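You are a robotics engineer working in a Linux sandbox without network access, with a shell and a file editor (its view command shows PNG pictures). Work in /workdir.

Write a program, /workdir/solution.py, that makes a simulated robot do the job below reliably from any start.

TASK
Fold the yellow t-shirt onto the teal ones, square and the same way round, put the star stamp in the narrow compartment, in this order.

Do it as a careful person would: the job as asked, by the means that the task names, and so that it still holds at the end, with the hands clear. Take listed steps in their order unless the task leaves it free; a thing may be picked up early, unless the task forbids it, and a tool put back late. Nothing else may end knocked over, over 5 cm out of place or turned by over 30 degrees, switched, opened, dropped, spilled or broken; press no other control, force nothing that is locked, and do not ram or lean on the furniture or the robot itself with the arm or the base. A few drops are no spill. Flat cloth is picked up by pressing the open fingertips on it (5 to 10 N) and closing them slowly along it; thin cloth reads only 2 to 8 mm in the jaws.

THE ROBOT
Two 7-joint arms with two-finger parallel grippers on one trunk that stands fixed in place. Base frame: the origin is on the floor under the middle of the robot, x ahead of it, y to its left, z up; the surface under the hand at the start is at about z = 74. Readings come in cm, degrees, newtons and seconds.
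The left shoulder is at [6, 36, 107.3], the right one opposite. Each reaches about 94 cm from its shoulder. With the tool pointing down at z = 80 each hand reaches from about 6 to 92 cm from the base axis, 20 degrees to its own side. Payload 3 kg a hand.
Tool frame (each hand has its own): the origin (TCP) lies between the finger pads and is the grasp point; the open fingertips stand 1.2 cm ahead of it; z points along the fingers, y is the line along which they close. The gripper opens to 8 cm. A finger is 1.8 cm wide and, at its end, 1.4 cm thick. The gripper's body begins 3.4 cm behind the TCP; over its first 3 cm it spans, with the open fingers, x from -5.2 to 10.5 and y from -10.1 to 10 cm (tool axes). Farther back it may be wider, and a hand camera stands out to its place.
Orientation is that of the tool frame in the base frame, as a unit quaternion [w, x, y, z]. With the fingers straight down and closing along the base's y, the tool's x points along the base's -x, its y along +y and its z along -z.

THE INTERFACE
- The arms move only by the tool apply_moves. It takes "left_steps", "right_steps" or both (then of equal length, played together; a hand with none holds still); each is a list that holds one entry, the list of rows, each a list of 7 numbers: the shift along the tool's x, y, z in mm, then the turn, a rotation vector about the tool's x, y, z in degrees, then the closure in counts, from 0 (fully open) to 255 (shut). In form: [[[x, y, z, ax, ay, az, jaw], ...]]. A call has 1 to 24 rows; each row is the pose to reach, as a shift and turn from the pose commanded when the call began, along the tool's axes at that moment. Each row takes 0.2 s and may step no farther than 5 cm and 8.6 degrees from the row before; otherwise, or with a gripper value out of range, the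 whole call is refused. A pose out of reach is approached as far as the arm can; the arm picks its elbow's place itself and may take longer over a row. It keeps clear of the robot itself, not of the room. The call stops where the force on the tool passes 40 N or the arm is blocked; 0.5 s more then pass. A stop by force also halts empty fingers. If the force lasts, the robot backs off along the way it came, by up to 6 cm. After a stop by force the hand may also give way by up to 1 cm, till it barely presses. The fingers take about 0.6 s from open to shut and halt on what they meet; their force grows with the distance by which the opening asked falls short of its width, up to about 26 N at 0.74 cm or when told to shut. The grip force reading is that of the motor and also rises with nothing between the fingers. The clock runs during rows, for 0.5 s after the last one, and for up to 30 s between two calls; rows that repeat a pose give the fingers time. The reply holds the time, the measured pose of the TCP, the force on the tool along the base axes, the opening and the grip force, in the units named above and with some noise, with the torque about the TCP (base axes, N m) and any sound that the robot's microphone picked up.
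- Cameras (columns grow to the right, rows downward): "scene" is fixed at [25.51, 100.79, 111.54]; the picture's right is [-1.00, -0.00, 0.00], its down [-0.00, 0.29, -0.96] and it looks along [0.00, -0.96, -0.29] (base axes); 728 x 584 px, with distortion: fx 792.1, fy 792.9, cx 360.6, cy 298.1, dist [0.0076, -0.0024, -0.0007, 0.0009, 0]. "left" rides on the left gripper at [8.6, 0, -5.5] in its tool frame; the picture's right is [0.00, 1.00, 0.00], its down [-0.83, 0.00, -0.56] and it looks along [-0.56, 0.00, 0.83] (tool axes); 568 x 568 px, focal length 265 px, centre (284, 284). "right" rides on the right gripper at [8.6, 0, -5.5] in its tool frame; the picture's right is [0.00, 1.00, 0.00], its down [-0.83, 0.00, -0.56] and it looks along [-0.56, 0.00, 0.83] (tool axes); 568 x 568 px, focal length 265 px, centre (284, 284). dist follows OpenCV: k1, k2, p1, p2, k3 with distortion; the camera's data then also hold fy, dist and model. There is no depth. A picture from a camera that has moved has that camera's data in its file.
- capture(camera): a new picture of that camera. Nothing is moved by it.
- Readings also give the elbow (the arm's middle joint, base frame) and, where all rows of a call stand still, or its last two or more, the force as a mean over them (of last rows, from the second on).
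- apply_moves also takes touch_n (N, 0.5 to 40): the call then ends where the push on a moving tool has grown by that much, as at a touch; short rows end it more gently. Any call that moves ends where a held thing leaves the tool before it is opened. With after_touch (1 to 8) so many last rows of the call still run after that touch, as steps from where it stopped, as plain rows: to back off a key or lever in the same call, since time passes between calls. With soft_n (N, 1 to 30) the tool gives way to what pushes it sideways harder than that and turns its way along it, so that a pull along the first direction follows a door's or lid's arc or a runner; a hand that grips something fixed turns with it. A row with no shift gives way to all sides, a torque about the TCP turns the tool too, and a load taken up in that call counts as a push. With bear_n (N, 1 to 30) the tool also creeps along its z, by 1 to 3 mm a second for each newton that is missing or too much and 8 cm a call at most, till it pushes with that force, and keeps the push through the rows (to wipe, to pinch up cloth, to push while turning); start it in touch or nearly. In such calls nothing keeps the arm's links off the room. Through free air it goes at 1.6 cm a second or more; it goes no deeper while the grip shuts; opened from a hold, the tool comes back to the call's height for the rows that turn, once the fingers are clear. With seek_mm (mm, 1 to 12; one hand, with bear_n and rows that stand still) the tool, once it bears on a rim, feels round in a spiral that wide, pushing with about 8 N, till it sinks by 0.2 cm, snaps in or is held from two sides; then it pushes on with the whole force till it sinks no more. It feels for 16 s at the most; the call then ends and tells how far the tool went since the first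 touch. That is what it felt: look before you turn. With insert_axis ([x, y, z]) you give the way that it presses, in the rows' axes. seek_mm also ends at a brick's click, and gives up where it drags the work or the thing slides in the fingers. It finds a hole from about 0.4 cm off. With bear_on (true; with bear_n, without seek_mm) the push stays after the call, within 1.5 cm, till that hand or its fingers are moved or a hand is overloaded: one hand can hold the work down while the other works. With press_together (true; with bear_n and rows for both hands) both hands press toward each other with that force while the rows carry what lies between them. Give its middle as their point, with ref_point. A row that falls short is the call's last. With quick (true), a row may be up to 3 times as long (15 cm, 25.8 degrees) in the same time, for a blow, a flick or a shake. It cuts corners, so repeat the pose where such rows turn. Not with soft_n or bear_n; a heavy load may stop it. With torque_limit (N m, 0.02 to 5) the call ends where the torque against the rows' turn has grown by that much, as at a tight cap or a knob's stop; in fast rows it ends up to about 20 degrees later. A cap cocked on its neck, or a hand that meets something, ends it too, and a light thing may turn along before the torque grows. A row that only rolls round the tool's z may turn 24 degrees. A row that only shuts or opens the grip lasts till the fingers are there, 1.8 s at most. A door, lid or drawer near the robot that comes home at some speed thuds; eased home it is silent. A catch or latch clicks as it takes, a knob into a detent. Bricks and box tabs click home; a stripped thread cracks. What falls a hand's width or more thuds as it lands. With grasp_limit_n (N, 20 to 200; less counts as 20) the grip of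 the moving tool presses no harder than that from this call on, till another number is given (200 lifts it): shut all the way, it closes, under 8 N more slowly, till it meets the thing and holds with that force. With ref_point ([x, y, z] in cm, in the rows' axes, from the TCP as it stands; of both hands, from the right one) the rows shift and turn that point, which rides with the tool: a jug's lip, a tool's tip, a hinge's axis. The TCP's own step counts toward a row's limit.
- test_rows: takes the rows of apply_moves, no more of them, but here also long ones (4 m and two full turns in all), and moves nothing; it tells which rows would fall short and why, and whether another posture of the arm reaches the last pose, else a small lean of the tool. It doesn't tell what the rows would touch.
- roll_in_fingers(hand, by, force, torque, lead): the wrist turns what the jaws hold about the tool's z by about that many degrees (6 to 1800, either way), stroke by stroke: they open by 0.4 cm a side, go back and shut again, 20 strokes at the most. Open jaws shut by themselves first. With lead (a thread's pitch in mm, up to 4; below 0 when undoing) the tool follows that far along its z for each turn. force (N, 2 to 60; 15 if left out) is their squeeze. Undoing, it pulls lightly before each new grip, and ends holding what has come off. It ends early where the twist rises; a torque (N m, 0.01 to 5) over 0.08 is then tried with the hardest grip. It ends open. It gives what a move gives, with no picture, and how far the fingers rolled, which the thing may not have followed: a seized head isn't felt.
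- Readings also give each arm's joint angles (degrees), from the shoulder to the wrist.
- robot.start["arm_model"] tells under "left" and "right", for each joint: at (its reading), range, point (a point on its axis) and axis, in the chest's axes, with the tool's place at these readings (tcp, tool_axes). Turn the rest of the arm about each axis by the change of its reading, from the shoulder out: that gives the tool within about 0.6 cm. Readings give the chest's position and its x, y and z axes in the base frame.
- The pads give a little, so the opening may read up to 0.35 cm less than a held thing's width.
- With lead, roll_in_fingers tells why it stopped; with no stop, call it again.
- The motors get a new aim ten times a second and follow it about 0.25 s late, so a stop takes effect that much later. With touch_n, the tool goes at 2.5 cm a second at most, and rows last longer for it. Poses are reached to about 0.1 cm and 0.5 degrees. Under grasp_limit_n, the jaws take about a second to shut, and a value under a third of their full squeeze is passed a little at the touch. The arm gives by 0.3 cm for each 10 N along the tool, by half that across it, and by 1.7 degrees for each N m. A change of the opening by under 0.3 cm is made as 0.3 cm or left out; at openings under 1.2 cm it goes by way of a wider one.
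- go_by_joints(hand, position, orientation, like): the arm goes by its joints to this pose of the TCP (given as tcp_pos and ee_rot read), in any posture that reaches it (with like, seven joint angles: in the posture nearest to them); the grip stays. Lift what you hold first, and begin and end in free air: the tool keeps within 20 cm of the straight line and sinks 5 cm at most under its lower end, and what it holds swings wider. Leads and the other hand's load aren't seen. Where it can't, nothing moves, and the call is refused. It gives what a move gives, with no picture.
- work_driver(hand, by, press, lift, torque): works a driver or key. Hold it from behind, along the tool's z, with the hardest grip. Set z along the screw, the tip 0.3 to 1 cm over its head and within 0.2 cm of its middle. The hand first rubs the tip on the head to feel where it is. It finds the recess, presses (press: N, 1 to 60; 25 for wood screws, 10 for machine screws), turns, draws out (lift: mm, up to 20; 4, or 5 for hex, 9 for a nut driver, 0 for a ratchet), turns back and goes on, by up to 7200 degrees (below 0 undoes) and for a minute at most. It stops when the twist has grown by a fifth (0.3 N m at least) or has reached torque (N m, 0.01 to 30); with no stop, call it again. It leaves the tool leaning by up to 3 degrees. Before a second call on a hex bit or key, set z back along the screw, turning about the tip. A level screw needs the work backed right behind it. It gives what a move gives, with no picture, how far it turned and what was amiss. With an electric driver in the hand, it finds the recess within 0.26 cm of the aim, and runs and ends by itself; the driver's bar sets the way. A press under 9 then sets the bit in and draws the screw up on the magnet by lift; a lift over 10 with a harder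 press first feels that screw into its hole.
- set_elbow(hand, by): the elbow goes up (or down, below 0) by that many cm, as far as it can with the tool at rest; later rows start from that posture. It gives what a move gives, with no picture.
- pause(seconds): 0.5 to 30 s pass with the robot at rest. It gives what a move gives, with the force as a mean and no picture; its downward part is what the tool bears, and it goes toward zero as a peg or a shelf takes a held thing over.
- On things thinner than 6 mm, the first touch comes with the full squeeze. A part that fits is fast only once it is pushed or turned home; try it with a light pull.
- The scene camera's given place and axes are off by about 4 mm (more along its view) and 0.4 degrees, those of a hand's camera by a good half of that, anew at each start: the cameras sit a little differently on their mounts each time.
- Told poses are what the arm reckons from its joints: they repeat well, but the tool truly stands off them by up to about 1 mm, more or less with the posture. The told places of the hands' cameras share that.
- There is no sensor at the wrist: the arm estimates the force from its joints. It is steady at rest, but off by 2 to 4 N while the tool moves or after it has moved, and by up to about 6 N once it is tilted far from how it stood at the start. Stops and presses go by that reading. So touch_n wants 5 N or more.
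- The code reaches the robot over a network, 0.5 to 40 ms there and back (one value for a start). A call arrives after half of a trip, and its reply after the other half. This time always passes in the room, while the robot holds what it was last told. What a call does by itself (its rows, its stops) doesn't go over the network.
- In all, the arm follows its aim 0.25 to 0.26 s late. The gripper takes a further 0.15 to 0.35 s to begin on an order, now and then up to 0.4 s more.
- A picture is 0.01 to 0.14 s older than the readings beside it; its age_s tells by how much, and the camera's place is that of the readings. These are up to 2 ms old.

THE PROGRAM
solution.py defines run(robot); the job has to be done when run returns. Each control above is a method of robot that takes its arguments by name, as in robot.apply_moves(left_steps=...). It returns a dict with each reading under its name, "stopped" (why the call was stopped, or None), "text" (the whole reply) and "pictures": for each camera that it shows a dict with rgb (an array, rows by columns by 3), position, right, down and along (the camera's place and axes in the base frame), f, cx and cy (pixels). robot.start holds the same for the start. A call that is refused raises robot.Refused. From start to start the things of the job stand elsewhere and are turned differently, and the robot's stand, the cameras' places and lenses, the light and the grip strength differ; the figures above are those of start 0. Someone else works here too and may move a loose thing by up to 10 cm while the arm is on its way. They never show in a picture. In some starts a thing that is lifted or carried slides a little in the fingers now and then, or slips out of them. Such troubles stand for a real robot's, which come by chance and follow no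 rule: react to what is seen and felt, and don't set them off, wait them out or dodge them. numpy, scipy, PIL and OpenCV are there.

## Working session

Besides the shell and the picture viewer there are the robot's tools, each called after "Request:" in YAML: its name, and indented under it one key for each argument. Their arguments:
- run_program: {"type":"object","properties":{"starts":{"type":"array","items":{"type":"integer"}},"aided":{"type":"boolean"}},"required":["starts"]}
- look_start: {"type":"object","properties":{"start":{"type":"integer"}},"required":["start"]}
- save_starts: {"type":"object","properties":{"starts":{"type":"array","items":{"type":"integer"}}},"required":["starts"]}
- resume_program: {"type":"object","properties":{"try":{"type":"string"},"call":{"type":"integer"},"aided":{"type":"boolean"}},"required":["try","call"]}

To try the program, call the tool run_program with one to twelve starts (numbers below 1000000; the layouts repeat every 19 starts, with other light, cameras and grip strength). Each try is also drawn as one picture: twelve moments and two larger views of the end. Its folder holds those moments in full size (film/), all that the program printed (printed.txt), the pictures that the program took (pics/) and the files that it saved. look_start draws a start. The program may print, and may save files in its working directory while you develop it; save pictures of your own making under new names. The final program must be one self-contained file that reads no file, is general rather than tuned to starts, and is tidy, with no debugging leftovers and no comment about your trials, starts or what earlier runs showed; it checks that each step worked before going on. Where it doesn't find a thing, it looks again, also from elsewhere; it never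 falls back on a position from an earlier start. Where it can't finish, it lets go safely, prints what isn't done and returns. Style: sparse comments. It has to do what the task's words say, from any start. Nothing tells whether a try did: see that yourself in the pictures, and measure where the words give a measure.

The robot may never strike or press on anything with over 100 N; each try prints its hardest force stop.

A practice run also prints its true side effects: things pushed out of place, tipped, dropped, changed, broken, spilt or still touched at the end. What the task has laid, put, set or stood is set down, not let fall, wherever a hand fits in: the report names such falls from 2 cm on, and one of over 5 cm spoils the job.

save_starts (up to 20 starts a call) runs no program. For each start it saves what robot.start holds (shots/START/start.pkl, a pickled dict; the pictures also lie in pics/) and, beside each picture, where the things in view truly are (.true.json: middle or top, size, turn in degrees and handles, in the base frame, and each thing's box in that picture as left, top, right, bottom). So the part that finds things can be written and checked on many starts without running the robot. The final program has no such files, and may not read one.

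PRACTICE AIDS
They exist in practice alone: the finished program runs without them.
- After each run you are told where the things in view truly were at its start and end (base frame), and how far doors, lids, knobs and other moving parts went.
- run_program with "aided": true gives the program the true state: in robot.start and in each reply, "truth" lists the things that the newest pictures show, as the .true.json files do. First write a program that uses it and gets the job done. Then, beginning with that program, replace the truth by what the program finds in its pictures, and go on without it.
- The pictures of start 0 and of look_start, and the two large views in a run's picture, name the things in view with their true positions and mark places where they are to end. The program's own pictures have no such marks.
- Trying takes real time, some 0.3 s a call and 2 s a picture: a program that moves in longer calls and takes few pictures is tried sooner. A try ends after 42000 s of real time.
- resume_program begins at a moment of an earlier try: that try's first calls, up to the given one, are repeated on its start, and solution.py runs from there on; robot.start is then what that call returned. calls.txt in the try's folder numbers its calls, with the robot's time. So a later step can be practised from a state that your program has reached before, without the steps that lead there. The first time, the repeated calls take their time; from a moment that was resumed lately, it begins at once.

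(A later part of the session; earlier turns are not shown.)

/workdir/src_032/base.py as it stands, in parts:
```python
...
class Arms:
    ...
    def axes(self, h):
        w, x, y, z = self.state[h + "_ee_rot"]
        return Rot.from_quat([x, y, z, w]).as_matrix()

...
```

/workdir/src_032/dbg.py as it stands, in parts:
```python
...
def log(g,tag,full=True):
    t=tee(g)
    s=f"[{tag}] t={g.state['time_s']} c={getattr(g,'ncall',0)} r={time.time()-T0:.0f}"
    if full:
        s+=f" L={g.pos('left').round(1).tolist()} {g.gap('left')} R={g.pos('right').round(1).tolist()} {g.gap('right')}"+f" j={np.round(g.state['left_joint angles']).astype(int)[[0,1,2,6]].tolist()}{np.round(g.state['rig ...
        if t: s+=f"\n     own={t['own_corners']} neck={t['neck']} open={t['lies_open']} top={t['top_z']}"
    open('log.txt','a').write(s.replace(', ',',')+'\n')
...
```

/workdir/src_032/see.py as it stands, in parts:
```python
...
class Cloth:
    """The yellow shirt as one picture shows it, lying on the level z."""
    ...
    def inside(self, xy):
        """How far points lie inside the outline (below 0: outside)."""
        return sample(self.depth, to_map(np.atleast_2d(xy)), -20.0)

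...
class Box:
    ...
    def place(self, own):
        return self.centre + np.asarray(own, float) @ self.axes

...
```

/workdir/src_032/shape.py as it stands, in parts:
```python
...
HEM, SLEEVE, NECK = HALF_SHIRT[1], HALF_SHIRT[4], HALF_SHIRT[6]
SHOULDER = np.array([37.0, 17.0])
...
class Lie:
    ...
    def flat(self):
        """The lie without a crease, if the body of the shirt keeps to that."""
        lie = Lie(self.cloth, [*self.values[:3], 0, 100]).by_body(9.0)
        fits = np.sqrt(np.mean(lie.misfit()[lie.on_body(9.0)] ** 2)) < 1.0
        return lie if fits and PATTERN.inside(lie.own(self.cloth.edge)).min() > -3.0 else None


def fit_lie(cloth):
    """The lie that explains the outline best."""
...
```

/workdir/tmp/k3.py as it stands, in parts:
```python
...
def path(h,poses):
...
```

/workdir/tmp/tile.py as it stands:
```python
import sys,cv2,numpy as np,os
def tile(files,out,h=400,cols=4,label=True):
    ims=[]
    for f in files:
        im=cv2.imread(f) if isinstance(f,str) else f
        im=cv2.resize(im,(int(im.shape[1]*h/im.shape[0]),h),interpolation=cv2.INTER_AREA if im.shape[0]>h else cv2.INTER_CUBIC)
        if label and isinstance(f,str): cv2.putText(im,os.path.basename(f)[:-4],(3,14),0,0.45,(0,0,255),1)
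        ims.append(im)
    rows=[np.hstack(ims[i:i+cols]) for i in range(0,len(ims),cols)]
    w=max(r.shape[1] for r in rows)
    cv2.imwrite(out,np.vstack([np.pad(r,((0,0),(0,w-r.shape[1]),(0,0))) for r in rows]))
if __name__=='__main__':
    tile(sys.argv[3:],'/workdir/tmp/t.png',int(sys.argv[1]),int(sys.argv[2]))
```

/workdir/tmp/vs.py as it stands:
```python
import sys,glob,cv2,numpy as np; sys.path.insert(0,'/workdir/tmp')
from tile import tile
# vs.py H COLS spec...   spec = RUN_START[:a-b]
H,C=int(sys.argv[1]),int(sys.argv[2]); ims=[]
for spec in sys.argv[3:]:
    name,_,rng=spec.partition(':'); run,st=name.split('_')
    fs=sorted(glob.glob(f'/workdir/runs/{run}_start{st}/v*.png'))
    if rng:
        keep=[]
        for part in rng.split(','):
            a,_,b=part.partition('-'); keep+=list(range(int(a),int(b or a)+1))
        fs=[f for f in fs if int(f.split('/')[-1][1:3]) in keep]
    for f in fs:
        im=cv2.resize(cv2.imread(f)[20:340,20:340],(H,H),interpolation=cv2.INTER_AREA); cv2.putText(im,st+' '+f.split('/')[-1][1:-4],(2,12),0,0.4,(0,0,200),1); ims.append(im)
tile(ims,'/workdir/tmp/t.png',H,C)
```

View /workdir/tmp/t.png

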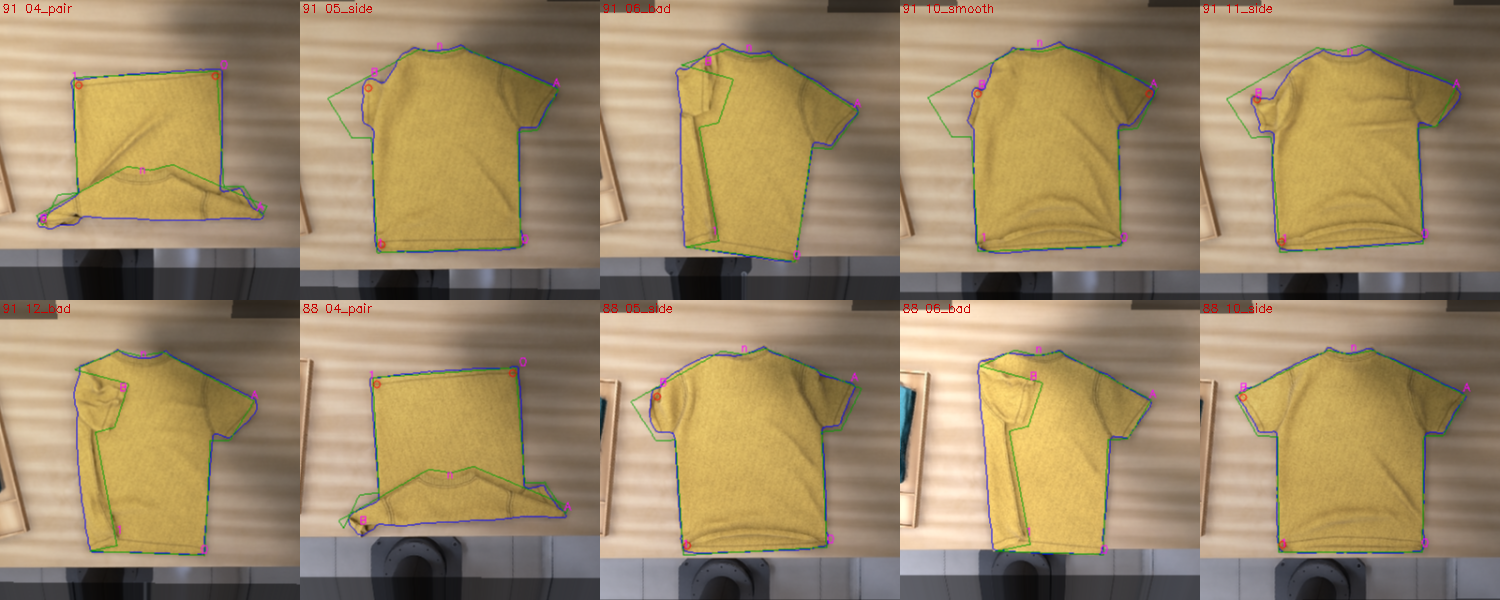

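```bash
cd /workdir; cat tmp/d4.py | head -40; cat > tmp/lib.py <<'EOF'
import sys,glob,pickle,re,json
src=''.join(open(f'/workdir/src/{m}.py').read() for m in 'base see shape stamp_see act fold stamp job'.split())
src='\n'.join(l for l in src.split('\n') if not l.rstrip().endswith('#DBG'))
exec(src)
def load(f): return pickle.load(open(f,'rb'))
EOF
cat > tmp/s1.py <<'EOF'
exec(open('/workdir/tmp/lib.py').read())
for d in sorted(glob.glob('/workdir/runs/03[02]*')):
    fs=sorted(glob.glob(d+'/v*.pkl')); out=[]
    offs=re.findall(r'left crease off (\[.*?\])',open(d+'/log.txt').read())
    prev=''
    for f in fs:
        tag=f.split('_')[-1][:-4]
        if tag=='smooth' or (tag=='side' and prev!='side'):
            pic,t=load(f); c=Cloth(pic,74.4); lie=fit_lie(c); lie=lie and lie.flat()
            if not lie: out.append(tag+':?'); prev=tag; continue
            s=[]
            for side in (1,-1):
                o=side*lie.axes[1]; tip=c.edge[np.argmax(c.edge@(o+0.3*lie.axes[0]))]
                pull=lie.place(SLEEVE*[1,side])-tip
                own=np.array(t['own_corners'])[2:,:2]; tr=own[np.argmax(own@o)]
                s.append(f"{pull@o:.1f}/s{-c.inside(lie.place(SHOULDER*[1,side]))[0]:.1f}/t{(tip-tr)@o:.1f}")
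            out.append(f.split('/')[-1][1:6]+' '+' '.join(s)+(' => '+offs.pop(0) if tag=='side' and offs else ''))
        prev=tag
    print(d[-2:],' | '.join(out))
EOF
python3 tmp/s1.py
```

```text
exec(open('/workdir/tmp/d3.py').read().split("if __name__")[0])
for a in [('030_start69',[7],'fold_left'),('030_start69',[8],'fold_left'),('030_start73',[5],'fold_left'),('030_start70',[4],'spread'),('030_start70',[4],'smooth'),('030_start72',[6],'smooth'),('030_start74',[9],'fold_left'),('030_start70',[11],'stack'),('030_start80',[8],'fold_half'),('030_start72',[20],'spread'),('030_start72',[21],'spread'),('030_start75',[5],'fold_right'),('030_start78',[16],'smooth')]: trial(*a)
69 07_si 1.4/s-0.3/t0.6 0.3/s-1.0/t0.3 | 20_sm 5.1/s0.6/t1.5 3.1/s-0.7/t1.4 | 21_sm 5.2/s0.7/t1.2 3.2/s-0.5/t1.6 | 22_si 0.8/s-0.4/t1.3 3.0/s-0.9/t1.3 | 26_sm 0.9/s-0.5/t1.4 2.9/s-0.9/t1.3 | 27_sm 1.0/s-0.5/t1.2 2.7/s-1.0/t1.4 | 28_sm 1.0/s-0.5/t1.2 2.9/s-0.9/t1.2 | 29_sm 0.8/s-0.5/t1.5 2.9/s-0.9/t1.2 | 30_sm 1.0/s-0.5/t1.1 2.7/s-1.0/t1.3 | 31_si 0.9/s-0.3/t1.0 2.2/s-1.0/t1.4
70 05_sm 2.1/s1.3/t0.3 5.0/s-0.8/t3.0 | 06_si 1.7/s0.7/t1.0 2.7/s0.7/t1.9 => [ 0.2 -0. ] | 19_si 0.7/s0.2/t0.3 0.2/s-0.2/t0.7 => [-0.6 -0.1]
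71 05_sm -0.1/s-0.2/t0.5 8.0/s1.5/t-1.0 | 06_si 2.4/s2.4/t0.4 8.7/s1.5/t-0.1 => [0.3 1.4]
72 04_sm 0.8/s1.3/t0.7 2.7/s2.3/t0.9 | 06_sm 5.0/s-0.5/t3.8 5.5/s-1.2/t2.5 | 07_si 5.0/s0.3/t3.5 4.3/s1.0/t1.6 => [ 1.5 -2.9] | 12_sm 6.6/s2.6/t0.7 3.7/s1.6/t1.2 | 13_si 1.2/s1.9/t1.8 0.1/s1.0/t1.3 => [-0.2 -0.7] | 27_sm 5.8/s0.3/t1.1 1.5/s-0.2/t1.1
73 04_sm 1.8/s1.5/t0.9 4.1/s2.7/t0.8 | 05_si 0.4/s0.7/t1.0 1.3/s-0.3/t0.9
74 08_sm 6.8/s1.9/t0.6 0.1/s-0.5/t0.4 | 10_sm 5.1/s-0.3/t-0.3 5.7/s-0.1/t3.4 | 11_si 2.8/s1.2/t-0.5 5.4/s0.6/t2.2 => [0.6 0.3]
75 04_si 0.2/s-0.3/t0.5 -0.4/s-1.1/t0.5 => [-0.1  0.1]
76 04_sm 0.8/s0.1/t0.6 5.3/s-0.6/t6.1 | 05_si 0.7/s1.2/t0.5 3.7/s-0.0/t4.9 => [ 0.6 -1. ]
77 04_si 0.3/s-0.4/t0.1 1.5/s0.2/t1.1 => [-0.6 -0.8]
78 05_sm 2.4/s1.0/t0.7 1.6/s0.0/t0.2 | 06_si 1.8/s0.4/t0.1 0.7/s-0.8/t0.7 => [-0.2  0.3] | 17_sm 5.9/s-0.1/t5.1 5.3/s-1.0/t4.0 | 18_si 4.8/s1.1/t3.0 5.5/s-0.5/t3.6 => [0.1 0.1]
79 04_sm 2.1/s1.4/t0.8 -0.4/s-0.9/t1.2 | 05_si 1.2/s0.5/t0.6 0.3/s-1.2/t1.0 => [0.9 0.6]
80 04_sm 4.7/s2.1/t0.6 -0.4/s-1.1/t0.6 | 05_si 1.1/s-0.9/t0.6 0.5/s-1.1/t0.5 => [-0.4  0. ] | 17_sm 2.2/s0.6/t0.9 -0.5/s-1.1/t0.5 | 18_si 1.0/s0.5/t0.9 -0.1/s-1.1/t0.9 => [-0.9  0.8]
81 06_sm 3.8/s1.3/t0.8 -0.7/s-1.3/t0.6 | 07_si 1.3/s1.0/t1.2 -0.2/s-1.3/t0.1 => [-0.2 -0.1]
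82 04_sm 4.9/s3.1/t0.8 4.4/s1.0/t0.9 | 05_si 2.0/s2.7/t0.9 3.7/s1.2/t1.5 => [-0.6  0.6]
83 04_si 0.1/s-0.6/t0.3 1.4/s0.2/t0.9 => [ 0.5 -1.8]
84 04_sm 5.0/s3.0/t0.2 1.0/s0.7/t1.0 | 05_si 1.5/s0.7/t0.5 1.3/s0.2/t0.7 => [-0.7 -0.2]
85 04_sm 2.5/s1.1/t0.8 -0.0/s-0.4/t-0.0 | 05_si 1.0/s1.0/t0.6 1.4/s-0.6/t0.9 => [-0.3  0.7]
86 04_sm 2.5/s1.8/t0.7 0.3/s-0.4/t0.3 | 05_si 1.0/s1.2/t0.8 1.1/s-0.7/t0.7 => [-0.4 -1.9]
87 08_si 0.4/s-0.2/t0.2 -0.4/s-1.1/t0.6 => [ 1.  -0.8]
88 05_si 4.4/s-0.6/t1.7 1.4/s0.5/t0.7 => [-0.3  3.8] | 10_si 0.6/s-0.4/t0.4 -0.0/s-0.4/t0.5 => [-1.   0.4]
89 04_sm 4.1/s2.1/t1.2 -0.0/s-0.8/t0.1 | 05_si 1.2/s1.2/t1.0 1.1/s-0.9/t0.1 => [1.  0.9]
90 04_sm 6.8/s4.6/t0.2 -0.4/s-0.9/t1.4 | 05_si 2.8/s2.3/t0.4 -0.1/s-0.7/t1.1 => [-0.2 -0. ]
91 05_si 7.6/s0.7/t1.6 0.2/s-0.6/t0.8 => [0.2 6.2] | 10_sm 9.6/s3.3/t1.2 0.8/s-0.5/t0.9 | 11_si 5.3/s3.9/t0.5 -0.6/s0.5/t1.3 => [1.3 5.6]
92 08_sm 1.4/s0.7/t1.0 4.6/s1.2/t0.8 | 09_si 2.9/s0.7/t0.5 0.7/s0.6/t0.9 => [0.2 1.3]
```

```bash
cd /workdir; grep -n -A22 "== smooth" runs/032_start91/log.txt | tail -24 | cut -c1-230; ls runs/032_start91/pics | tail -20 | tr '\n' ' '; for s in 82 90 92; do grep -A10 "== smooth" runs/032_start$s/log.txt | cut -c1-200| grep -v touch; done
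```

```text
--
131:[== smooth] t=414.6 c=167 r=3781
132-[slack [-0.8  9.6] sunk 3.3] t=414.6 c=167 r=3781
133-[slack [ 0.9 -0.8] sunk -0.5] t=414.6 c=167 r=3781
134-   (hover mismatch 0.0)
135-[touch left z=75.94 f=3.2] t=424.2 c=172 r=3822
136-[touch right z=75.51 f=1.2] t=426.4 c=173 r=3848
137-[pinched] t=428.9 c=174 r=3879 L=[67.6,-9.0,75.8] 0.27 R=[67.4,-42.1,75.5] 0.25 j=[32,65,6,41][-18,42,12,2]
138-     own=[[36.2,-37.6,75.3],[36.0,-7.6,75.9],[68.7,-8.9,74.4],[69.0,-42.1,74.6]] neck=[77.4,-19.6,74.2] open=0.87 top=76.3
139-[drawn [-0.6,-3.1,-1.5] [-0.2,3.4,-2.1]] t=433.8 c=176 r=3940 L=[66.5,-1.6,76.3] 0.27 R=[67.3,-42.0,75.9] 0.25 j=[27,53,6,37][-18,41,12,2]
140-     own=[[38.5,-35.9,75.6],[35.5,-6.9,75.9],[67.6,-1.5,74.9],[68.9,-42.0,75.0]] neck=[74.4,-16.4,74.3] open=0.85 top=76.7
141-[== fold_left] t=435.6 c=177 r=3956
142-[fit err=0.65 v=[34.7,-21.1,1.9,51.2,20.4] area=1348] t=441.2 c=180 r=3961 L=[60.2,46.0,96.0] 7.96 R=[58.2,-22.7,120.8] 8.0 j=[-6,8,-5,-11][-11,5,25,14]
143-     own=[[37.0,-36.5,75.4],[36.0,-6.6,75.8],[67.1,-0.7,74.7],[69.1,-43.3,74.2]] neck=[76.1,-20.4,74.2] open=0.89 top=77.1
144-   (hover mismatch 0.0)
145-[touch left z=75.66 f=1.6] t=451.1 c=185 r=3993
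146-[touch right z=75.52 f=1.7] t=453.0 c=186 r=4011
147-[pinched] t=455.5 c=187 r=4080 L=[66.5,-3.2,75.6] 0.27 R=[36.2,-8.1,75.5] 0.27 j=[29,56,5,39][17,25,18,70]
148-     own=[[36.5,-36.3,75.3],[36.1,-8.2,76.4],[67.0,-3.1,75.0],[69.1,-43.3,74.2]] neck=[76.1,-20.3,74.2] open=0.87 top=77.2
149-[over] t=459.5 c=189 r=4199 L=[67.0,-10.1,76.3] 0.27 R=[36.4,-10.2,76.3] 0.27 j=[34,64,5,43][14,22,17,65]
150-     own=[[32.6,-30.2,75.3],[36.3,-10.2,77.3],[67.5,-10.0,75.8],[65.5,-41.0,74.8]] neck=[74.5,-17.2,74.2] open=0.81 top=77.3
151-[== fold_right] t=462.1 c=190 r=4255
152-[upright right [-15.0,12.7,36.9,89.0,-2.4,94.8,22.4] -> [9.3,10.4,9.1,89.2,2.8,94.8,18.5]] t=470.2 c=193 r=4264
153-[fit err=0.33 v=[32.8,-15.9,-2.4,94.2,15.2] area=1237] t=470.2 c=194 r=4265 L=[60.0,45.8,95.9] 8.0 R=[59.3,-17.6,116.6] 8.0 j=[-4,9,-7,-11][9,10,9,18]
208_left.json 208_left.png 220_right.json 220_right.png 222_left.json 222_left.png 235_right.json 235_right.png 241_right.json 241_right.png 252_left.json 252_left.png 254_left.json 254_left.png 256_left.json 256_left.png 268_right.json 268_right.png 271_left.json 271_left.png [== smooth] t=161.2 c=68 r=1271
[slack [-0.3  4.9] sunk 3.1] t=161.2 c=68 r=1271
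[slack [-2.2 -4.4] sunk 1.0] t=161.2 c=68 r=1271
   (hover mismatch 0.1)
[pinched] t=175.7 c=75 r=1392 L=[70.1,-10.8,75.6] 0.68 R=[72.0,-45.1,75.4] 0.27 j=[34,73,5,38][-12,48,5,-4]
     own=[[37.7,-43.0,75.1],[38.2,-13.4,75.2],[70.3,-10.6,74.1],[72.7,-45.1,74.9]] neck=[79.9,-27.3,74.2] open=0.9 top=77.4
[drawn [1.6,-0.4,2.5] [1.2,-0.8,0.8]] t=179.8 c=77 r=1458 L=[69.6,-5.5,76.0] 0.39 R=[71.9,-45.5,76.0] 0.26 j=[30,62,5,35][-12,47,5,-4]
     own=[[38.2,-42.2,75.2],[38.7,-12.7,75.2],[69.8,-5.4,74.2],[72.6,-45.6,75.4]] neck=[79.7,-26.2,74.2] open=0.9 top=78.0
[== fold_left] t=182.0 c=78 r=1488
[== smooth] t=157.1 c=65 r=1425
[slack [1.5 6.8] sunk 4.6] t=157.1 c=65 r=1425
[slack [0.1 0.4] sunk -0.9] t=157.1 c=65 r=1425
   (hover mismatch 0.0)
[pinched] t=171.8 c=72 r=1552 L=[68.2,2.1,75.8] 0.3 R=[70.5,-35.0,75.4] 0.2 j=[18,54,13,38][-3,45,4,2]
     own=[[38.1,-28.4,75.4],[37.5,2.1,75.7],[69.4,2.1,74.2],[72.1,-34.9,74.4]] neck=[79.5,-11.5,74.2] open=0.9 top=76.2
[drawn [-1.4,-1.3,-1.8] [-0.2,-0.2,0.7]] t=176.0 c=74 r=1629 L=[69.2,9.3,76.2] 0.3 R=[70.4,-35.4,76.0] 0.2 j=[12,50,12,33][-3,44,4,2]
     own=[[38.8,-28.2,75.4],[37.7,2.3,75.7],[70.5,9.3,74.5],[71.9,-35.3,74.9]] neck=[79.4,-11.1,74.2] open=0.95 top=76.5
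[== fold_left] t=178.1 c=75 r=1654
[== smooth] t=402.7 c=160 r=3960
[slack [-1.   1.4] sunk 0.7] t=402.7 c=160 r=3960
[slack [-2.5 -4.6] sunk 1.2] t=402.7 c=160 r=3960
   (hover mismatch 0.0)
[pinched] t=417.7 c=167 r=4093 L=[76.0,-3.5,75.6] 0.6 R=[77.3,-41.0,75.6] 0.24 j=[28,74,2,32][-13,56,11,3]
     own=[[42.7,-38.9,75.8],[41.6,-7.7,74.9],[76.7,-3.5,74.6],[77.0,-40.9,75.9]] neck=[84.3,-23.2,74.7] open=0.91 top=76.9
[drawn [-0.5,-0.8,-1.8] [0.0,1.9,0.1]] t=421.4 c=169 r=4185 L=[75.9,-3.0,75.9] 0.54 R=[74.7,-45.8,76.1] 0.24 j=[28,71,2,32][-17,51,11,-1]
     own=[[42.7,-38.9,75.8],[41.7,-7.6,74.9],[76.6,-3.1,75.0],[74.4,-45.7,76.4]] neck=[82.9,-24.9,74.8] open=0.93 top=76.9
[== fold_left] t=428.7 c=170 r=4326
```

```bash
cd /workdir; ls runs/032_start8[345]/v*.png | sed 's/.*start//' | tr '\n' ' '; python3 tmp/vs.py 300 5 032_83:8-13 032_84:9-12
```

```text
83/v01_heap.png 83/v02_pair.png 83/v03_pair.png 83/v04_side.png 83/v05_side.png 83/v06_box.png 83/v07_box.png 83/v08_box.png 83/v09_box.png 83/v10_box.png 83/v11_box.png 83/v12_box.png 83/v13_box.png 83/v14_box.png 84/v01_heap.png 84/v02_pair.png 84/v03_pair.png 84/v04_smooth.png 84/v05_side.png 84/v06_side.png 84/v07_box.png 84/v08_box.png 84/v09_box.png 84/v10_box.png 84/v11_box.png 84/v12_box.png 84/v13_heap.png 85/v01_heap.png 85/v02_pair.png 85/v03_pair.png 85/v04_smooth.png 85/v05_side.png 85/v06_side.png 85/v07_box.png 85/v08_box.png 85/v09_box.png 85/v10_box.png 85/v11_box.png 85/v12_box.png 85/v13_box.png 85/v14_box.png 85/v15_bad.png 85/v16_heap.png 
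```

View /workdir/tmp/t.png

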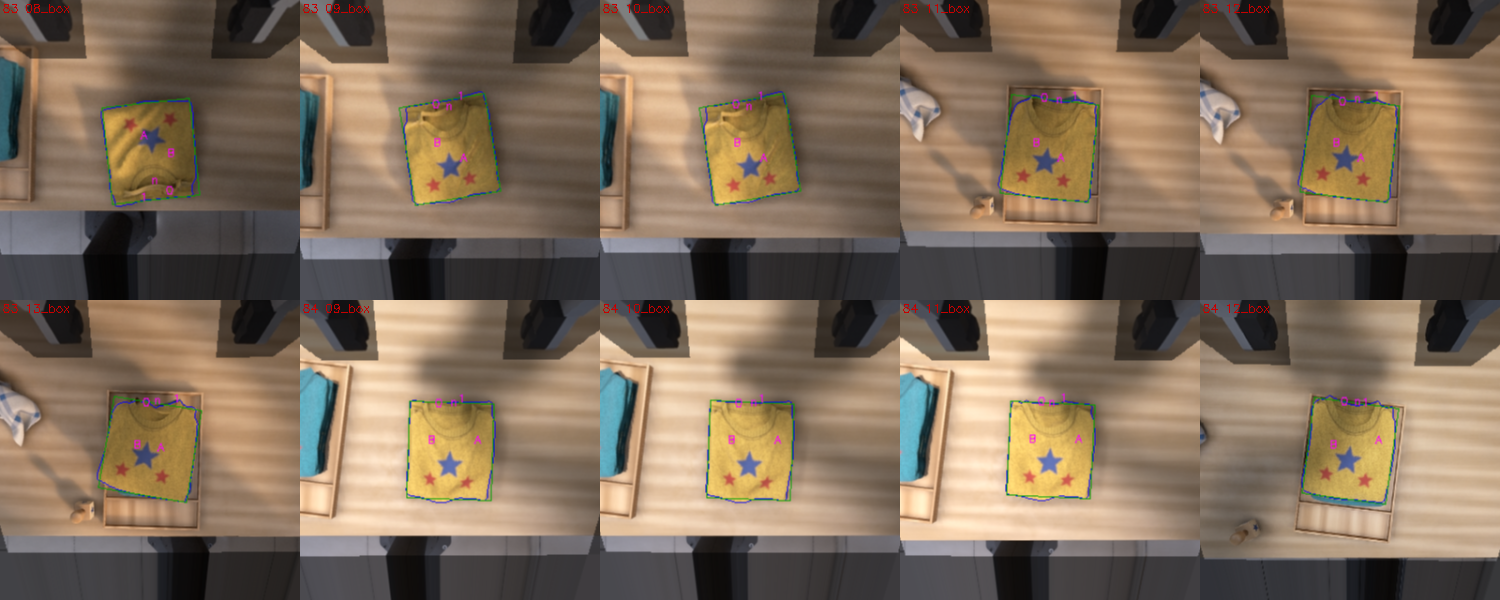

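```bash
cd /workdir; awk '/== stack/{f=1} f' runs/032_start84/log.txt | cut -c1-200 | grep -v "own=" | sed 's/ r=[0-9]*//' | head -62; echo; grep -B6 -A8 "SHORT" runs/032_start82/log.txt | cut -c1-420 | grep -v own= | head -30
```

```text
[== stack] t=315.7 c=131
[pile [54.48 15.56] -5.9 [21.21 17.89] ends -10.82 11.43 top 77.24] t=323.1 c=136
[box [ 48.5 -18.8] -2.2 [20.7 17.9] ends -11.2 10.6 bulge 0.8/0.3 dent 0.8] t=329.0 c=139 L=[60.1,45.9,96.1] 7.99 R=[55.0,-19.0,103.9] 7.99 j=[-22,9,12,-9][9,7,9,16]
[star [-3.2  0.1]] t=329.0 c=139
[left [ 57.8 -12.1  75.4] yaw -92 tilt [-7.  0.]] t=329.0 c=139
[right [ 57.6 -26.3  75.4] yaw 88 tilt [-7.  0.]] t=329.0 c=139
   (hover mismatch 13.6)
[touch left z=75.87 f=1.3] t=339.5 c=144
[touch right z=75.96 f=6.3] t=342.4 c=145
[pinched] t=345.0 c=146 L=[56.0,-12.1,76.0] 0.89 R=[55.7,-26.2,75.9] 0.3 j=[19,59,31,-35][0,31,10,-72]
[== stack] t=349.2 c=147
[upright left [-8.7,19.3,30.9,104.0,-3.4,76.4,23.1] -> [18.9,16.9,0.2,103.9,5.7,76.5,16.6]] t=360.7 c=152
[pile [54.38 15.7 ] -5.7 [21.14 17.87] ends -10.82 11.43 top 77.17] t=360.7 c=153
[box [ 49.6 -18.7] -2.6 [20.1 17.9] ends -10.9 10.5 bulge 0.8/0.5 dent 0.6] t=365.0 c=156 L=[60.0,46.0,96.0] 7.99 R=[55.0,-18.8,104.1] 7.99 j=[1,8,-12,-12][8,7,9,17]
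[star [-2.7  0.1]] t=365.0 c=156
[left [ 57.9 -11.9  75.4] yaw -93 tilt [-7.  0.]] t=365.0 c=156
[right [ 57.5 -26.2  75.4] yaw 87 tilt [-7.  0.]] t=365.0 c=156
   (hover mismatch 13.7)
[touch left z=75.79 f=0.2] t=375.5 c=161
[touch right z=75.86 f=2.9] t=378.6 c=162
[pinched] t=381.8 c=163 L=[55.3,-11.9,75.9] 0.92 R=[54.8,-26.0,76.0] 0.82 j=[21,57,27,-37][0,30,10,-72]
[carry] t=384.9 c=164 L=[47.1,-11.5,100.1] 0.89 R=[46.6,-25.6,100.2] 0.76 j=[10,20,41,-36][-10,-18,22,-86]
[carry] t=388.4 c=165 L=[42.8,24.0,100.5] 0.89 R=[41.6,10.0,100.6] 0.76 j=[-7,-26,23,-94][8,10,45,-28]
[pile seen by left: shift [ 0.25 -0.36] turn -0.5] t=388.4 c=166
[carry] t=392.2 c=167 L=[61.0,22.0,80.7] 0.89 R=[59.6,8.3,80.7] 0.82 j=[-7,30,19,-79][14,49,29,-31]
[== stack] t=412.7 c=175
[box [55.8 15.9] -7.5 [20.5 18. ] ends -10.6 11.2 bulge 0.9/0.3 dent 1.0] t=414.8 c=177 L=[60.9,15.5,108.0] 7.99 R=[59.8,-46.0,96.0] 7.95 j=[12,18,8,19][-21,8,11,-9]
[star [-2.2  0.3]] t=414.8 c=177
[on pile: off [-2.4  0.5 -0.6  0.3] teal 0.0] t=414.8 c=177 L=[60.9,15.5,108.0] 7.99 R=[59.8,-46.0,96.0] 7.95 j=[12,18,8,19][-21,8,11,-9]
[TROUBLE Spoilt the folded shirt lies out of reach] t=414.8 c=178 L=[60.9,15.5,108.0] 7.99 R=[59.8,-46.0,96.0] 7.95 j=[12,18,8,19][-21,8,11,-9]
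[== spread] t=418.6 c=182
[fit err=2.39 v=[85.0,13.2,-164.5,-74.0,11.1] area=448] t=419.9 c=184 L=[58.2,15.9,120.8] 7.99 R=[59.8,-46.0,96.0] 7.95 j=[12,8,8,21][-21,8,11,-9]
[touch right z=80.81 f=5.9] t=433.3 c=191
[pinched] t=437.2 c=192 L=[62.6,16.0,98.1] 7.99 R=[53.0,7.2,80.7] 0.33 j=[11,24,8,18][23,40,21,56]
[SHORT ['right'] [array([ 53.,  7.,119.])] right hand out of reach,approached as far as the arm can: row 3 (row 3: the arm would meet the other arm; short by 3.9 cm and 0.0 degrees)] t=438.3 c=193
[STOP the right arm fell short] t=438.3 c=193
[TROUBLE Trouble the right arm fell short] t=438.3 c=193 L=[62.6,16.0,98.0] 7.99 R=[53.0,7.1,89.3] 0.33 j=[11,24,8,18][20,30,24,53]
[== spread] t=451.3 c=199
[fit err=2.74 v=[75.7,-39.7,125.2,35.7,12.3] area=347] t=453.9 c=201 L=[60.0,46.0,96.0] 7.99 R=[58.3,-25.6,120.7] 7.99 j=[-6,8,-4,-11][-9,4,20,11]
[touch right z=75.76 f=3.6] t=464.1 c=207
[pinched] t=468.4 c=208 L=[60.0,46.0,96.0] 7.99 R=[61.8,-24.0,75.6] 0.4 j=[-6,8,-4,-11][1,37,10,44]
[tip [ 51.2 -15.  117.9]] t=483.5 c=216 L=[38.3,-4.6,113.0] 7.99 R=[50.0,-22.1,159.1] 0.4 j=[17,-23,41,-97][2,-5,14,-148]
[took] t=490.6 c=218 L=[51.1,-15.4,119.2] 0.26 R=[49.9,-22.1,159.1] 0.4 j=[14,15,23,-141][2,-5,14,-148]
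[shaken] t=500.1 c=220 L=[58.0,-7.3,118.0] 0.26 R=[58.0,-44.2,118.0] 0.4 j=[30,23,13,-48][-8,-7,-1,-174]
[hangs] t=502.6 c=221 L=[76.0,-5.2,110.0] 0.26 R=[76.0,-46.1,110.0] 0.4 j=[25,46,10,-57][-8,29,-1,-174]
[laid] t=506.7 c=222 L=[38.2,-5.4,75.9] 0.26 R=[37.9,-46.3,76.1] 0.4 j=[42,31,8,-28][-18,16,0,-182]
[end] t=520.8 c=226 L=[59.9,45.9,96.0] 7.95 R=[60.0,-46.0,96.0] 7.79 j=[4,8,-15,-12][-20,8,9,-9]

[arc] t=285.7 c=126 r=2225 L=[56.0,-15.3,84.0] 0.36 R=[58.4,-28.2,83.9] 0.29 j=[21,46,27,3][-23,23,29,-83]
[arc] t=287.9 c=127 r=2276 L=[38.7,-18.3,77.1] 0.38 R=[41.2,-31.1,77.1] 0.29 j=[38,42,18,23][-18,17,19,-80]
[== turn_round] t=291.7 c=128 r=2355
[SHORT ['left'] [array([60.,46.,96.])] left hand out of reach,approached as far as the arm can: row 1 (row 1: the arm would meet the other arm; short by 1.7 cm and 0.0 degrees)] t=293.2 c=129 r=2358
[STOP the left arm fell short] t=293.2 c=129 r=2358
[TROUBLE Trouble the left arm fell short] t=293.2 c=129 r=2358 L=[34.9,-18.9,86.3] 2.96 R=[37.5,-31.8,86.0] 2.98 j=[34,29,27,25][-21,-12,34,-114]
[SHORT ['left'] [array([ 35.,-19., 88.])] left hand out of reach,approached as far as the arm can: row 1 (row 1: the arm would meet the other arm; short by 1.6 cm and 0.0 degrees)] t=295.9 c=131 r=2360
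[STOP the left arm fell short] t=295.9 c=131 r=2360
[upright right [-19.7,-17.9,32.5,169.5,29.1,28.7,-114.4] -> [-17.8,-17.6,30.2,169.6,27.6,28.4,-113.4]] t=299.0 c=134 r=2363
[== turn_round] t=299.0 c=134 r=2363
[upright right [-33.2,2.5,47.5,118.6,2.7,77.1,13.8] -> [10.6,1.7,3.3,118.7,4.3,77.1,12.3]] t=308.7 c=137 r=2371
[box [ 45.5 -23.2] -165.9 [20.1 18. ] ends -10.2 10.6 bulge 0.5/0.3 dent 0.5] t=308.7 c=138 r=2372 L=[60.0,46.0,95.7] 8.0 R=[52.9,-23.0,104.0] 7.98 j=[-19,9,9,-9][11,2,3,12]
[star [-2.  -0.1]] t=308.7 c=138 r=2372
   (hover mismatch 3.7)
```

```bash
cd /workdir; awk '/== fold_half/{f=1} f' runs/032_start85/log.txt | cut -c1-220 | grep -v "own=" | sed 's/ r=[0-9]*//; s/ j=.*//' | grep -v "^\[upright\|^\[star\|hover" | head -90; python3 tmp/vs.py 300 5 032_85:7-15
```

```text
[== fold_half] t=229.9 c=101
[box [63.6 -7.6] -3.9 [42.2 16.8] ends -21.5 22.1 bulge 1.0/0.8 dent 1.9] t=239.2 c=105 L=[59.9,46.0,96.1] 7.98 R=[62.2,-8.8,112.8] 8.01
[touch left z=75.73 f=2.1] t=248.0 c=110
[pinched] t=250.6 c=111 L=[45.2,-6.4,75.6] 0.45 R=[62.2,-8.7,112.8] 8.01
[== fold_half] t=254.4 c=113
[box [ 61.2 -10.3] 8.6 [42.7 16.5] ends -21.8 22.1 bulge 0.8/0.9 dent 1.8] t=261.6 c=118 L=[60.0,45.9,96.0] 8.01 R=[59.3,-10.2,120.5] 8.01
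[left [79.8 -1.  75.4] yaw -66 tilt [  8. -17.]] t=261.6 c=118
[right [ 82.4 -13.6  75.4] yaw 99 tilt [2. 6.]] t=261.6 c=118
[touch left z=75.92 f=-0.9] t=272.8 c=123
[touch right z=75.81 f=2.0] t=274.7 c=124
[pinched] t=277.2 c=125 L=[78.3,-2.0,75.8] 0.22 R=[80.5,-13.9,75.7] 0.0
[TROUBLE Trouble the pinch caught no cloth] t=277.2 c=125 L=[78.3,-2.0,75.8] 0.22 R=[80.5,-13.9,75.7] 0.0
[== fold_half] t=284.8 c=129
[box [ 61.3 -10.5] 8.6 [41.1 17. ] ends -21.3 21.7 bulge 1.1/0.8 dent 1.8] t=292.5 c=132 L=[60.0,45.9,96.1] 8.01 R=[62.0,-10.2,112.3] 8.01
[left [77.9 -1.2 75.4] yaw -81 tilt [  2. -15.]] t=292.5 c=132
[right [ 81.7 -14.2  75.4] yaw 99 tilt [3. 0.]] t=292.5 c=132
[touch left z=75.86 f=0.5] t=302.8 c=137
[touch right z=75.82 f=1.0] t=304.3 c=138
[pinched] t=306.9 c=139 L=[76.2,-1.6,75.8] 0.59 R=[79.8,-14.6,75.6] 0.0
[TROUBLE Trouble the pinch caught no cloth] t=306.9 c=139 L=[76.2,-1.6,75.8] 0.59 R=[79.8,-14.6,75.6] 0.0
[== fold_half] t=314.3 c=143
[box [ 61.2 -10.7] 7.8 [40.8 17. ] ends -21.2 21.7 bulge 1.2/0.8 dent 2.3] t=321.1 c=146 L=[60.0,46.0,96.2] 7.98 R=[62.0,-10.5,112.3] 8.01
[left [77.1 -1.8 75.4] yaw -82 tilt [  2. -12.]] t=321.1 c=146
[right [ 81.4 -14.7  75.4] yaw 98 tilt [0. 0.]] t=321.1 c=146
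[touch left z=75.84 f=1.0] t=331.5 c=151
[touch right z=75.61 f=3.8] t=333.1 c=152
[pinched] t=336.2 c=153 L=[75.3,-2.3,75.8] 0.36 R=[79.5,-15.0,75.6] 0.17
[arc] t=338.5 c=154 L=[60.3,-4.3,82.7] 0.34 R=[62.0,-17.4,83.9] 0.17
[arc] t=340.6 c=155 L=[45.4,-6.4,77.1] 0.34 R=[44.8,-19.7,77.0] 0.17
[== turn_round] t=343.4 c=156
[box [ 50.7 -12.3] -173.5 [20.9 16.7] ends -10.6 10.7 bulge 0.3/0.9 dent 0.6] t=352.9 c=160 L=[60.0,46.0,96.0] 8.01 R=[57.6,-12.0,104.0] 7.95
[touch right z=75.98 f=4.9] t=363.2 c=165
[pinched] t=365.7 c=166 L=[60.0,46.0,96.0] 8.01 R=[58.8,-11.9,75.9] 0.42
[spun] t=375.4 c=168 L=[60.0,46.0,96.0] 8.01 R=[46.9,-14.1,76.6] 0.39
[== turn_round] t=377.9 c=169
[box [ 56.  -13.7] 3.0 [21.2 16.7] ends -11.3 10.9 bulge 0.7/0.4 dent 0.4] t=380.9 c=171 L=[59.9,46.0,96.0] 8.01 R=[61.2,-13.7,104.1] 7.95
[== stack] t=380.9 c=171
[pile [61.71 29.57] -3.4 [20.89 17.56] ends -10.69 11.36 top 77.83] t=389.1 c=177
[box [ 55.9 -13.7] 3.0 [21.2 16.7] ends -11.4 10.9 bulge 0.7/0.5 dent 0.4] t=393.3 c=180 L=[60.0,46.1,96.0] 8.01 R=[62.3,-13.7,104.2] 7.95
[left [65.  -6.7 75.4] yaw -87 tilt [-7. -0.]] t=393.3 c=180
[right [ 65.9 -19.8  75.4] yaw 93 tilt [-7. -0.]] t=393.3 c=180
[touch left z=75.66 f=1.2] t=404.6 c=185
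[touch right z=75.59 f=2.0] t=408.0 c=186
[pinched] t=410.5 c=187 L=[63.0,-6.8,75.5] 0.87 R=[63.9,-19.8,75.6] 0.39
[STOP stopped in row 4 (left hand): the force on the tool passed its limit at 52 N (the readings are from after the ] t=413.4 c=188
[TROUBLE Trouble stopped in row 4 (left hand): the force on the tool passed its limit at 52 N (the readings are from after the stop); the commanded pose is now the measured one] t=413.4 c=188 L=[63.3,-6.8,75.6] 3.
[== stack] t=419.6 c=193
[pile [61.72 29.54] -3.7 [20.85 17.58] ends -10.64 11.32 top 77.83] t=428.1 c=198
[box [ 54.8 -14. ] 4.3 [20.6 16.9] ends -11.0 10.8 bulge 0.7/0.5 dent 0.6] t=432.1 c=201 L=[60.0,46.0,96.0] 7.98 R=[62.4,-13.7,104.1] 7.76
[left [62.5 -6.8 75.4] yaw -86 tilt [-7. -1.]] t=432.1 c=201
[right [ 64.1 -20.   75.4] yaw 94 tilt [-7. -1.]] t=432.1 c=201
[touch left z=75.81 f=1.3] t=441.9 c=206
[touch right z=75.71 f=1.1] t=445.1 c=207
[pinched] t=447.6 c=208 L=[60.0,-7.0,75.8] 0.67 R=[61.5,-20.2,75.8] 0.56
[carry] t=450.7 c=209 L=[51.7,-7.8,100.9] 0.64 R=[52.6,-20.9,101.0] 0.53
[carry] t=455.1 c=210 L=[49.5,36.9,101.7] 0.64 R=[48.7,23.8,101.6] 0.53
[pile seen by right: shift [-0.03  0.32] turn -0.0] t=455.1 c=212
[carry] t=459.0 c=213 L=[68.4,35.7,81.0] 0.64 R=[67.5,22.6,80.9] 0.5
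[== stack] t=478.5 c=221
[TROUBLE Spoilt the front of the shirt is not on top] t=481.3 c=223 L=[62.8,29.5,109.9] 8.01 R=[60.1,-46.0,96.2] 8.01
[== spread] t=485.1 c=227
[fit err=2.55 v=[70.3,60.1,237.1,126.0,13.8] area=446] t=486.5 c=229 L=[59.0,29.6,121.4] 8.01 R=[60.1,-46.0,96.1] 8.01
[touch left z=80.37 f=1.8] t=502.4 c=238
[pinched] t=510.7 c=239 L=[61.5,21.8,80.3] 0.81 R=[60.1,-46.0,96.2] 8.01
[== spread] t=524.3 c=246
[fit err=2.78 v=[92.2,-16.1,-170.6,-70.2,14.5] area=331] t=533.1 c=250 L=[60.2,45.9,96.1] 7.95 R=[59.1,-11.9,121.5] 8.01
[touch right z=75.35 f=2.3] t=544.7 c=256
[pinched] t=552.5 c=257 L=[60.2,45.9,96.1] 7.95 R=[62.8,0.0,75.3] 0.53
[tip [ 56.9 -15.9 112.2]] t=566.1 c=265 L=[43.0,5.5,113.0] 7.95 R=[54.8,-12.0,159.0] 0.5
[took] t=572.9 c=267 L=[56.8,-16.3,113.5] 0.25 R=[54.8,-12.0,159.0] 0.5
[shaken] t=580.8 c=269 L=[59.8,9.2,118.1] 0.25 R=[59.9,-33.0,118.0] 0.5
[hangs] t=583.7 c=270 L=[83.3,11.1,109.9] 0.25 R=[83.4,-35.1,109.8] 0.5
[laid] t=587.7 c=271 L=[45.4,11.2,76.0] 0.25 R=[45.0,-35.2,76.2] 0.5
[end] t=599.4 c=275 L=[59.9,45.9,96.0] 8.01 R=[60.0,-46.0,96.0] 7.81
```

View /workdir/tmp/t.png

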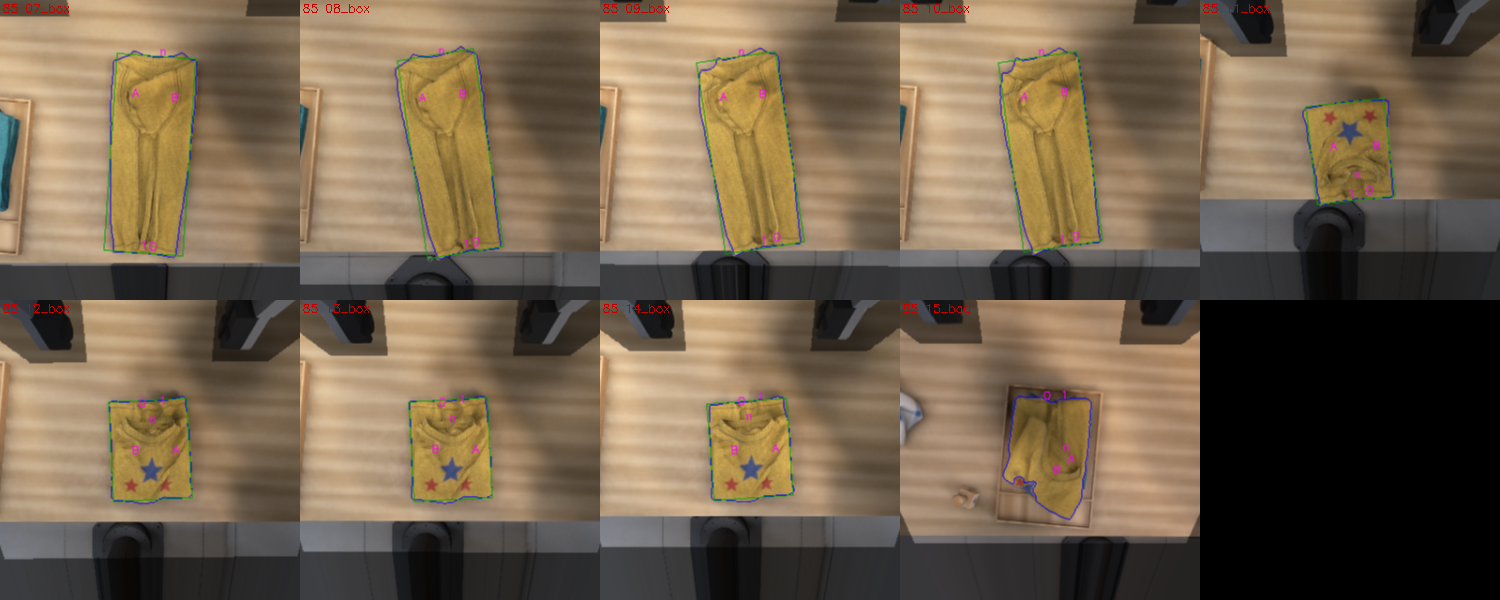

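```bash
cd /workdir; python3 - <<'EOF'
import pickle,glob,cv2,numpy as np,sys
sys.path.insert(0,'tmp'); from tile import tile
ims=[]
for s in (81,82,83,86,89,90):
    f=sorted(glob.glob(f'runs/032_start{s}/v*.pkl'))[-1]; pic,t=pickle.load(open(f,'rb'))
    if s==81: print(t)
    print(s,{k:v for k,v in t.items() if k in('centre','size','yaw','top_z')})
    ims.append(cv2.resize(pic['rgb'][90:330,164:404,::-1],(330,330),interpolation=cv2.INTER_CUBIC))
for s in (81,82,83,86,89,90):
    f=sorted(glob.glob(f'runs/032_start{s}/pics/*scene.png'))[-1]; im=cv2.imread(f)
    import json; c=json.load(open(f[:-4]+'.json')); pic,t=pickle.load(open(sorted(glob.glob(f'runs/032_start{s}/v*.pkl'))[-1],'rb'))
    d=np.array(t['centre'])-c['position']; z=d@c['along']; u=c['cx']+c['f']*(d@c['right'])/z; v=c['cy']+c['f']*(d@c['down'])/z
    ims.append(cv2.resize(cv2.getRectSubPix(im,(340,340),(u+20,v)),(330,330)))
cv2.imwrite('tmp/t.png',np.vstack([np.hstack(ims[:6]),np.hstack([i[70:260] for i in ims[6:]])]))
EOF
```

```text
{'name': 'yellow t-shirt', 'centre': [48.7, 22.6, 79.8], 'corners': [[36.8, 27.0, 80.9], [43.5, 10.7, 80.0], [62.4, 18.4, 79.5], [56.2, 34.5, 78.9]], 'top_z': 81.8, 'own_corners': [[55.7, 27.6, 79.3], [57.1, 24.4, 79.3], [49.8, 25.2, 80.2], [43.4, 30.1, 79.4]], 'lies_open': 0.28, 'neck': [58.3, 27.1, 78.8]}
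81 {'centre': [48.7, 22.6, 79.8], 'top_z': 81.8}
82 {'centre': [58.1, 13.3, 79.8], 'top_z': 81.6}
83 {'centre': [50.0, 18.6, 79.8], 'top_z': 82.0}
86 {'centre': [62.3, 28.8, 79.7], 'top_z': 81.8}
89 {'centre': [57.0, 20.3, 79.9], 'top_z': 82.2}
90 {'centre': [56.6, 29.2, 79.9], 'top_z': 82.1}
```

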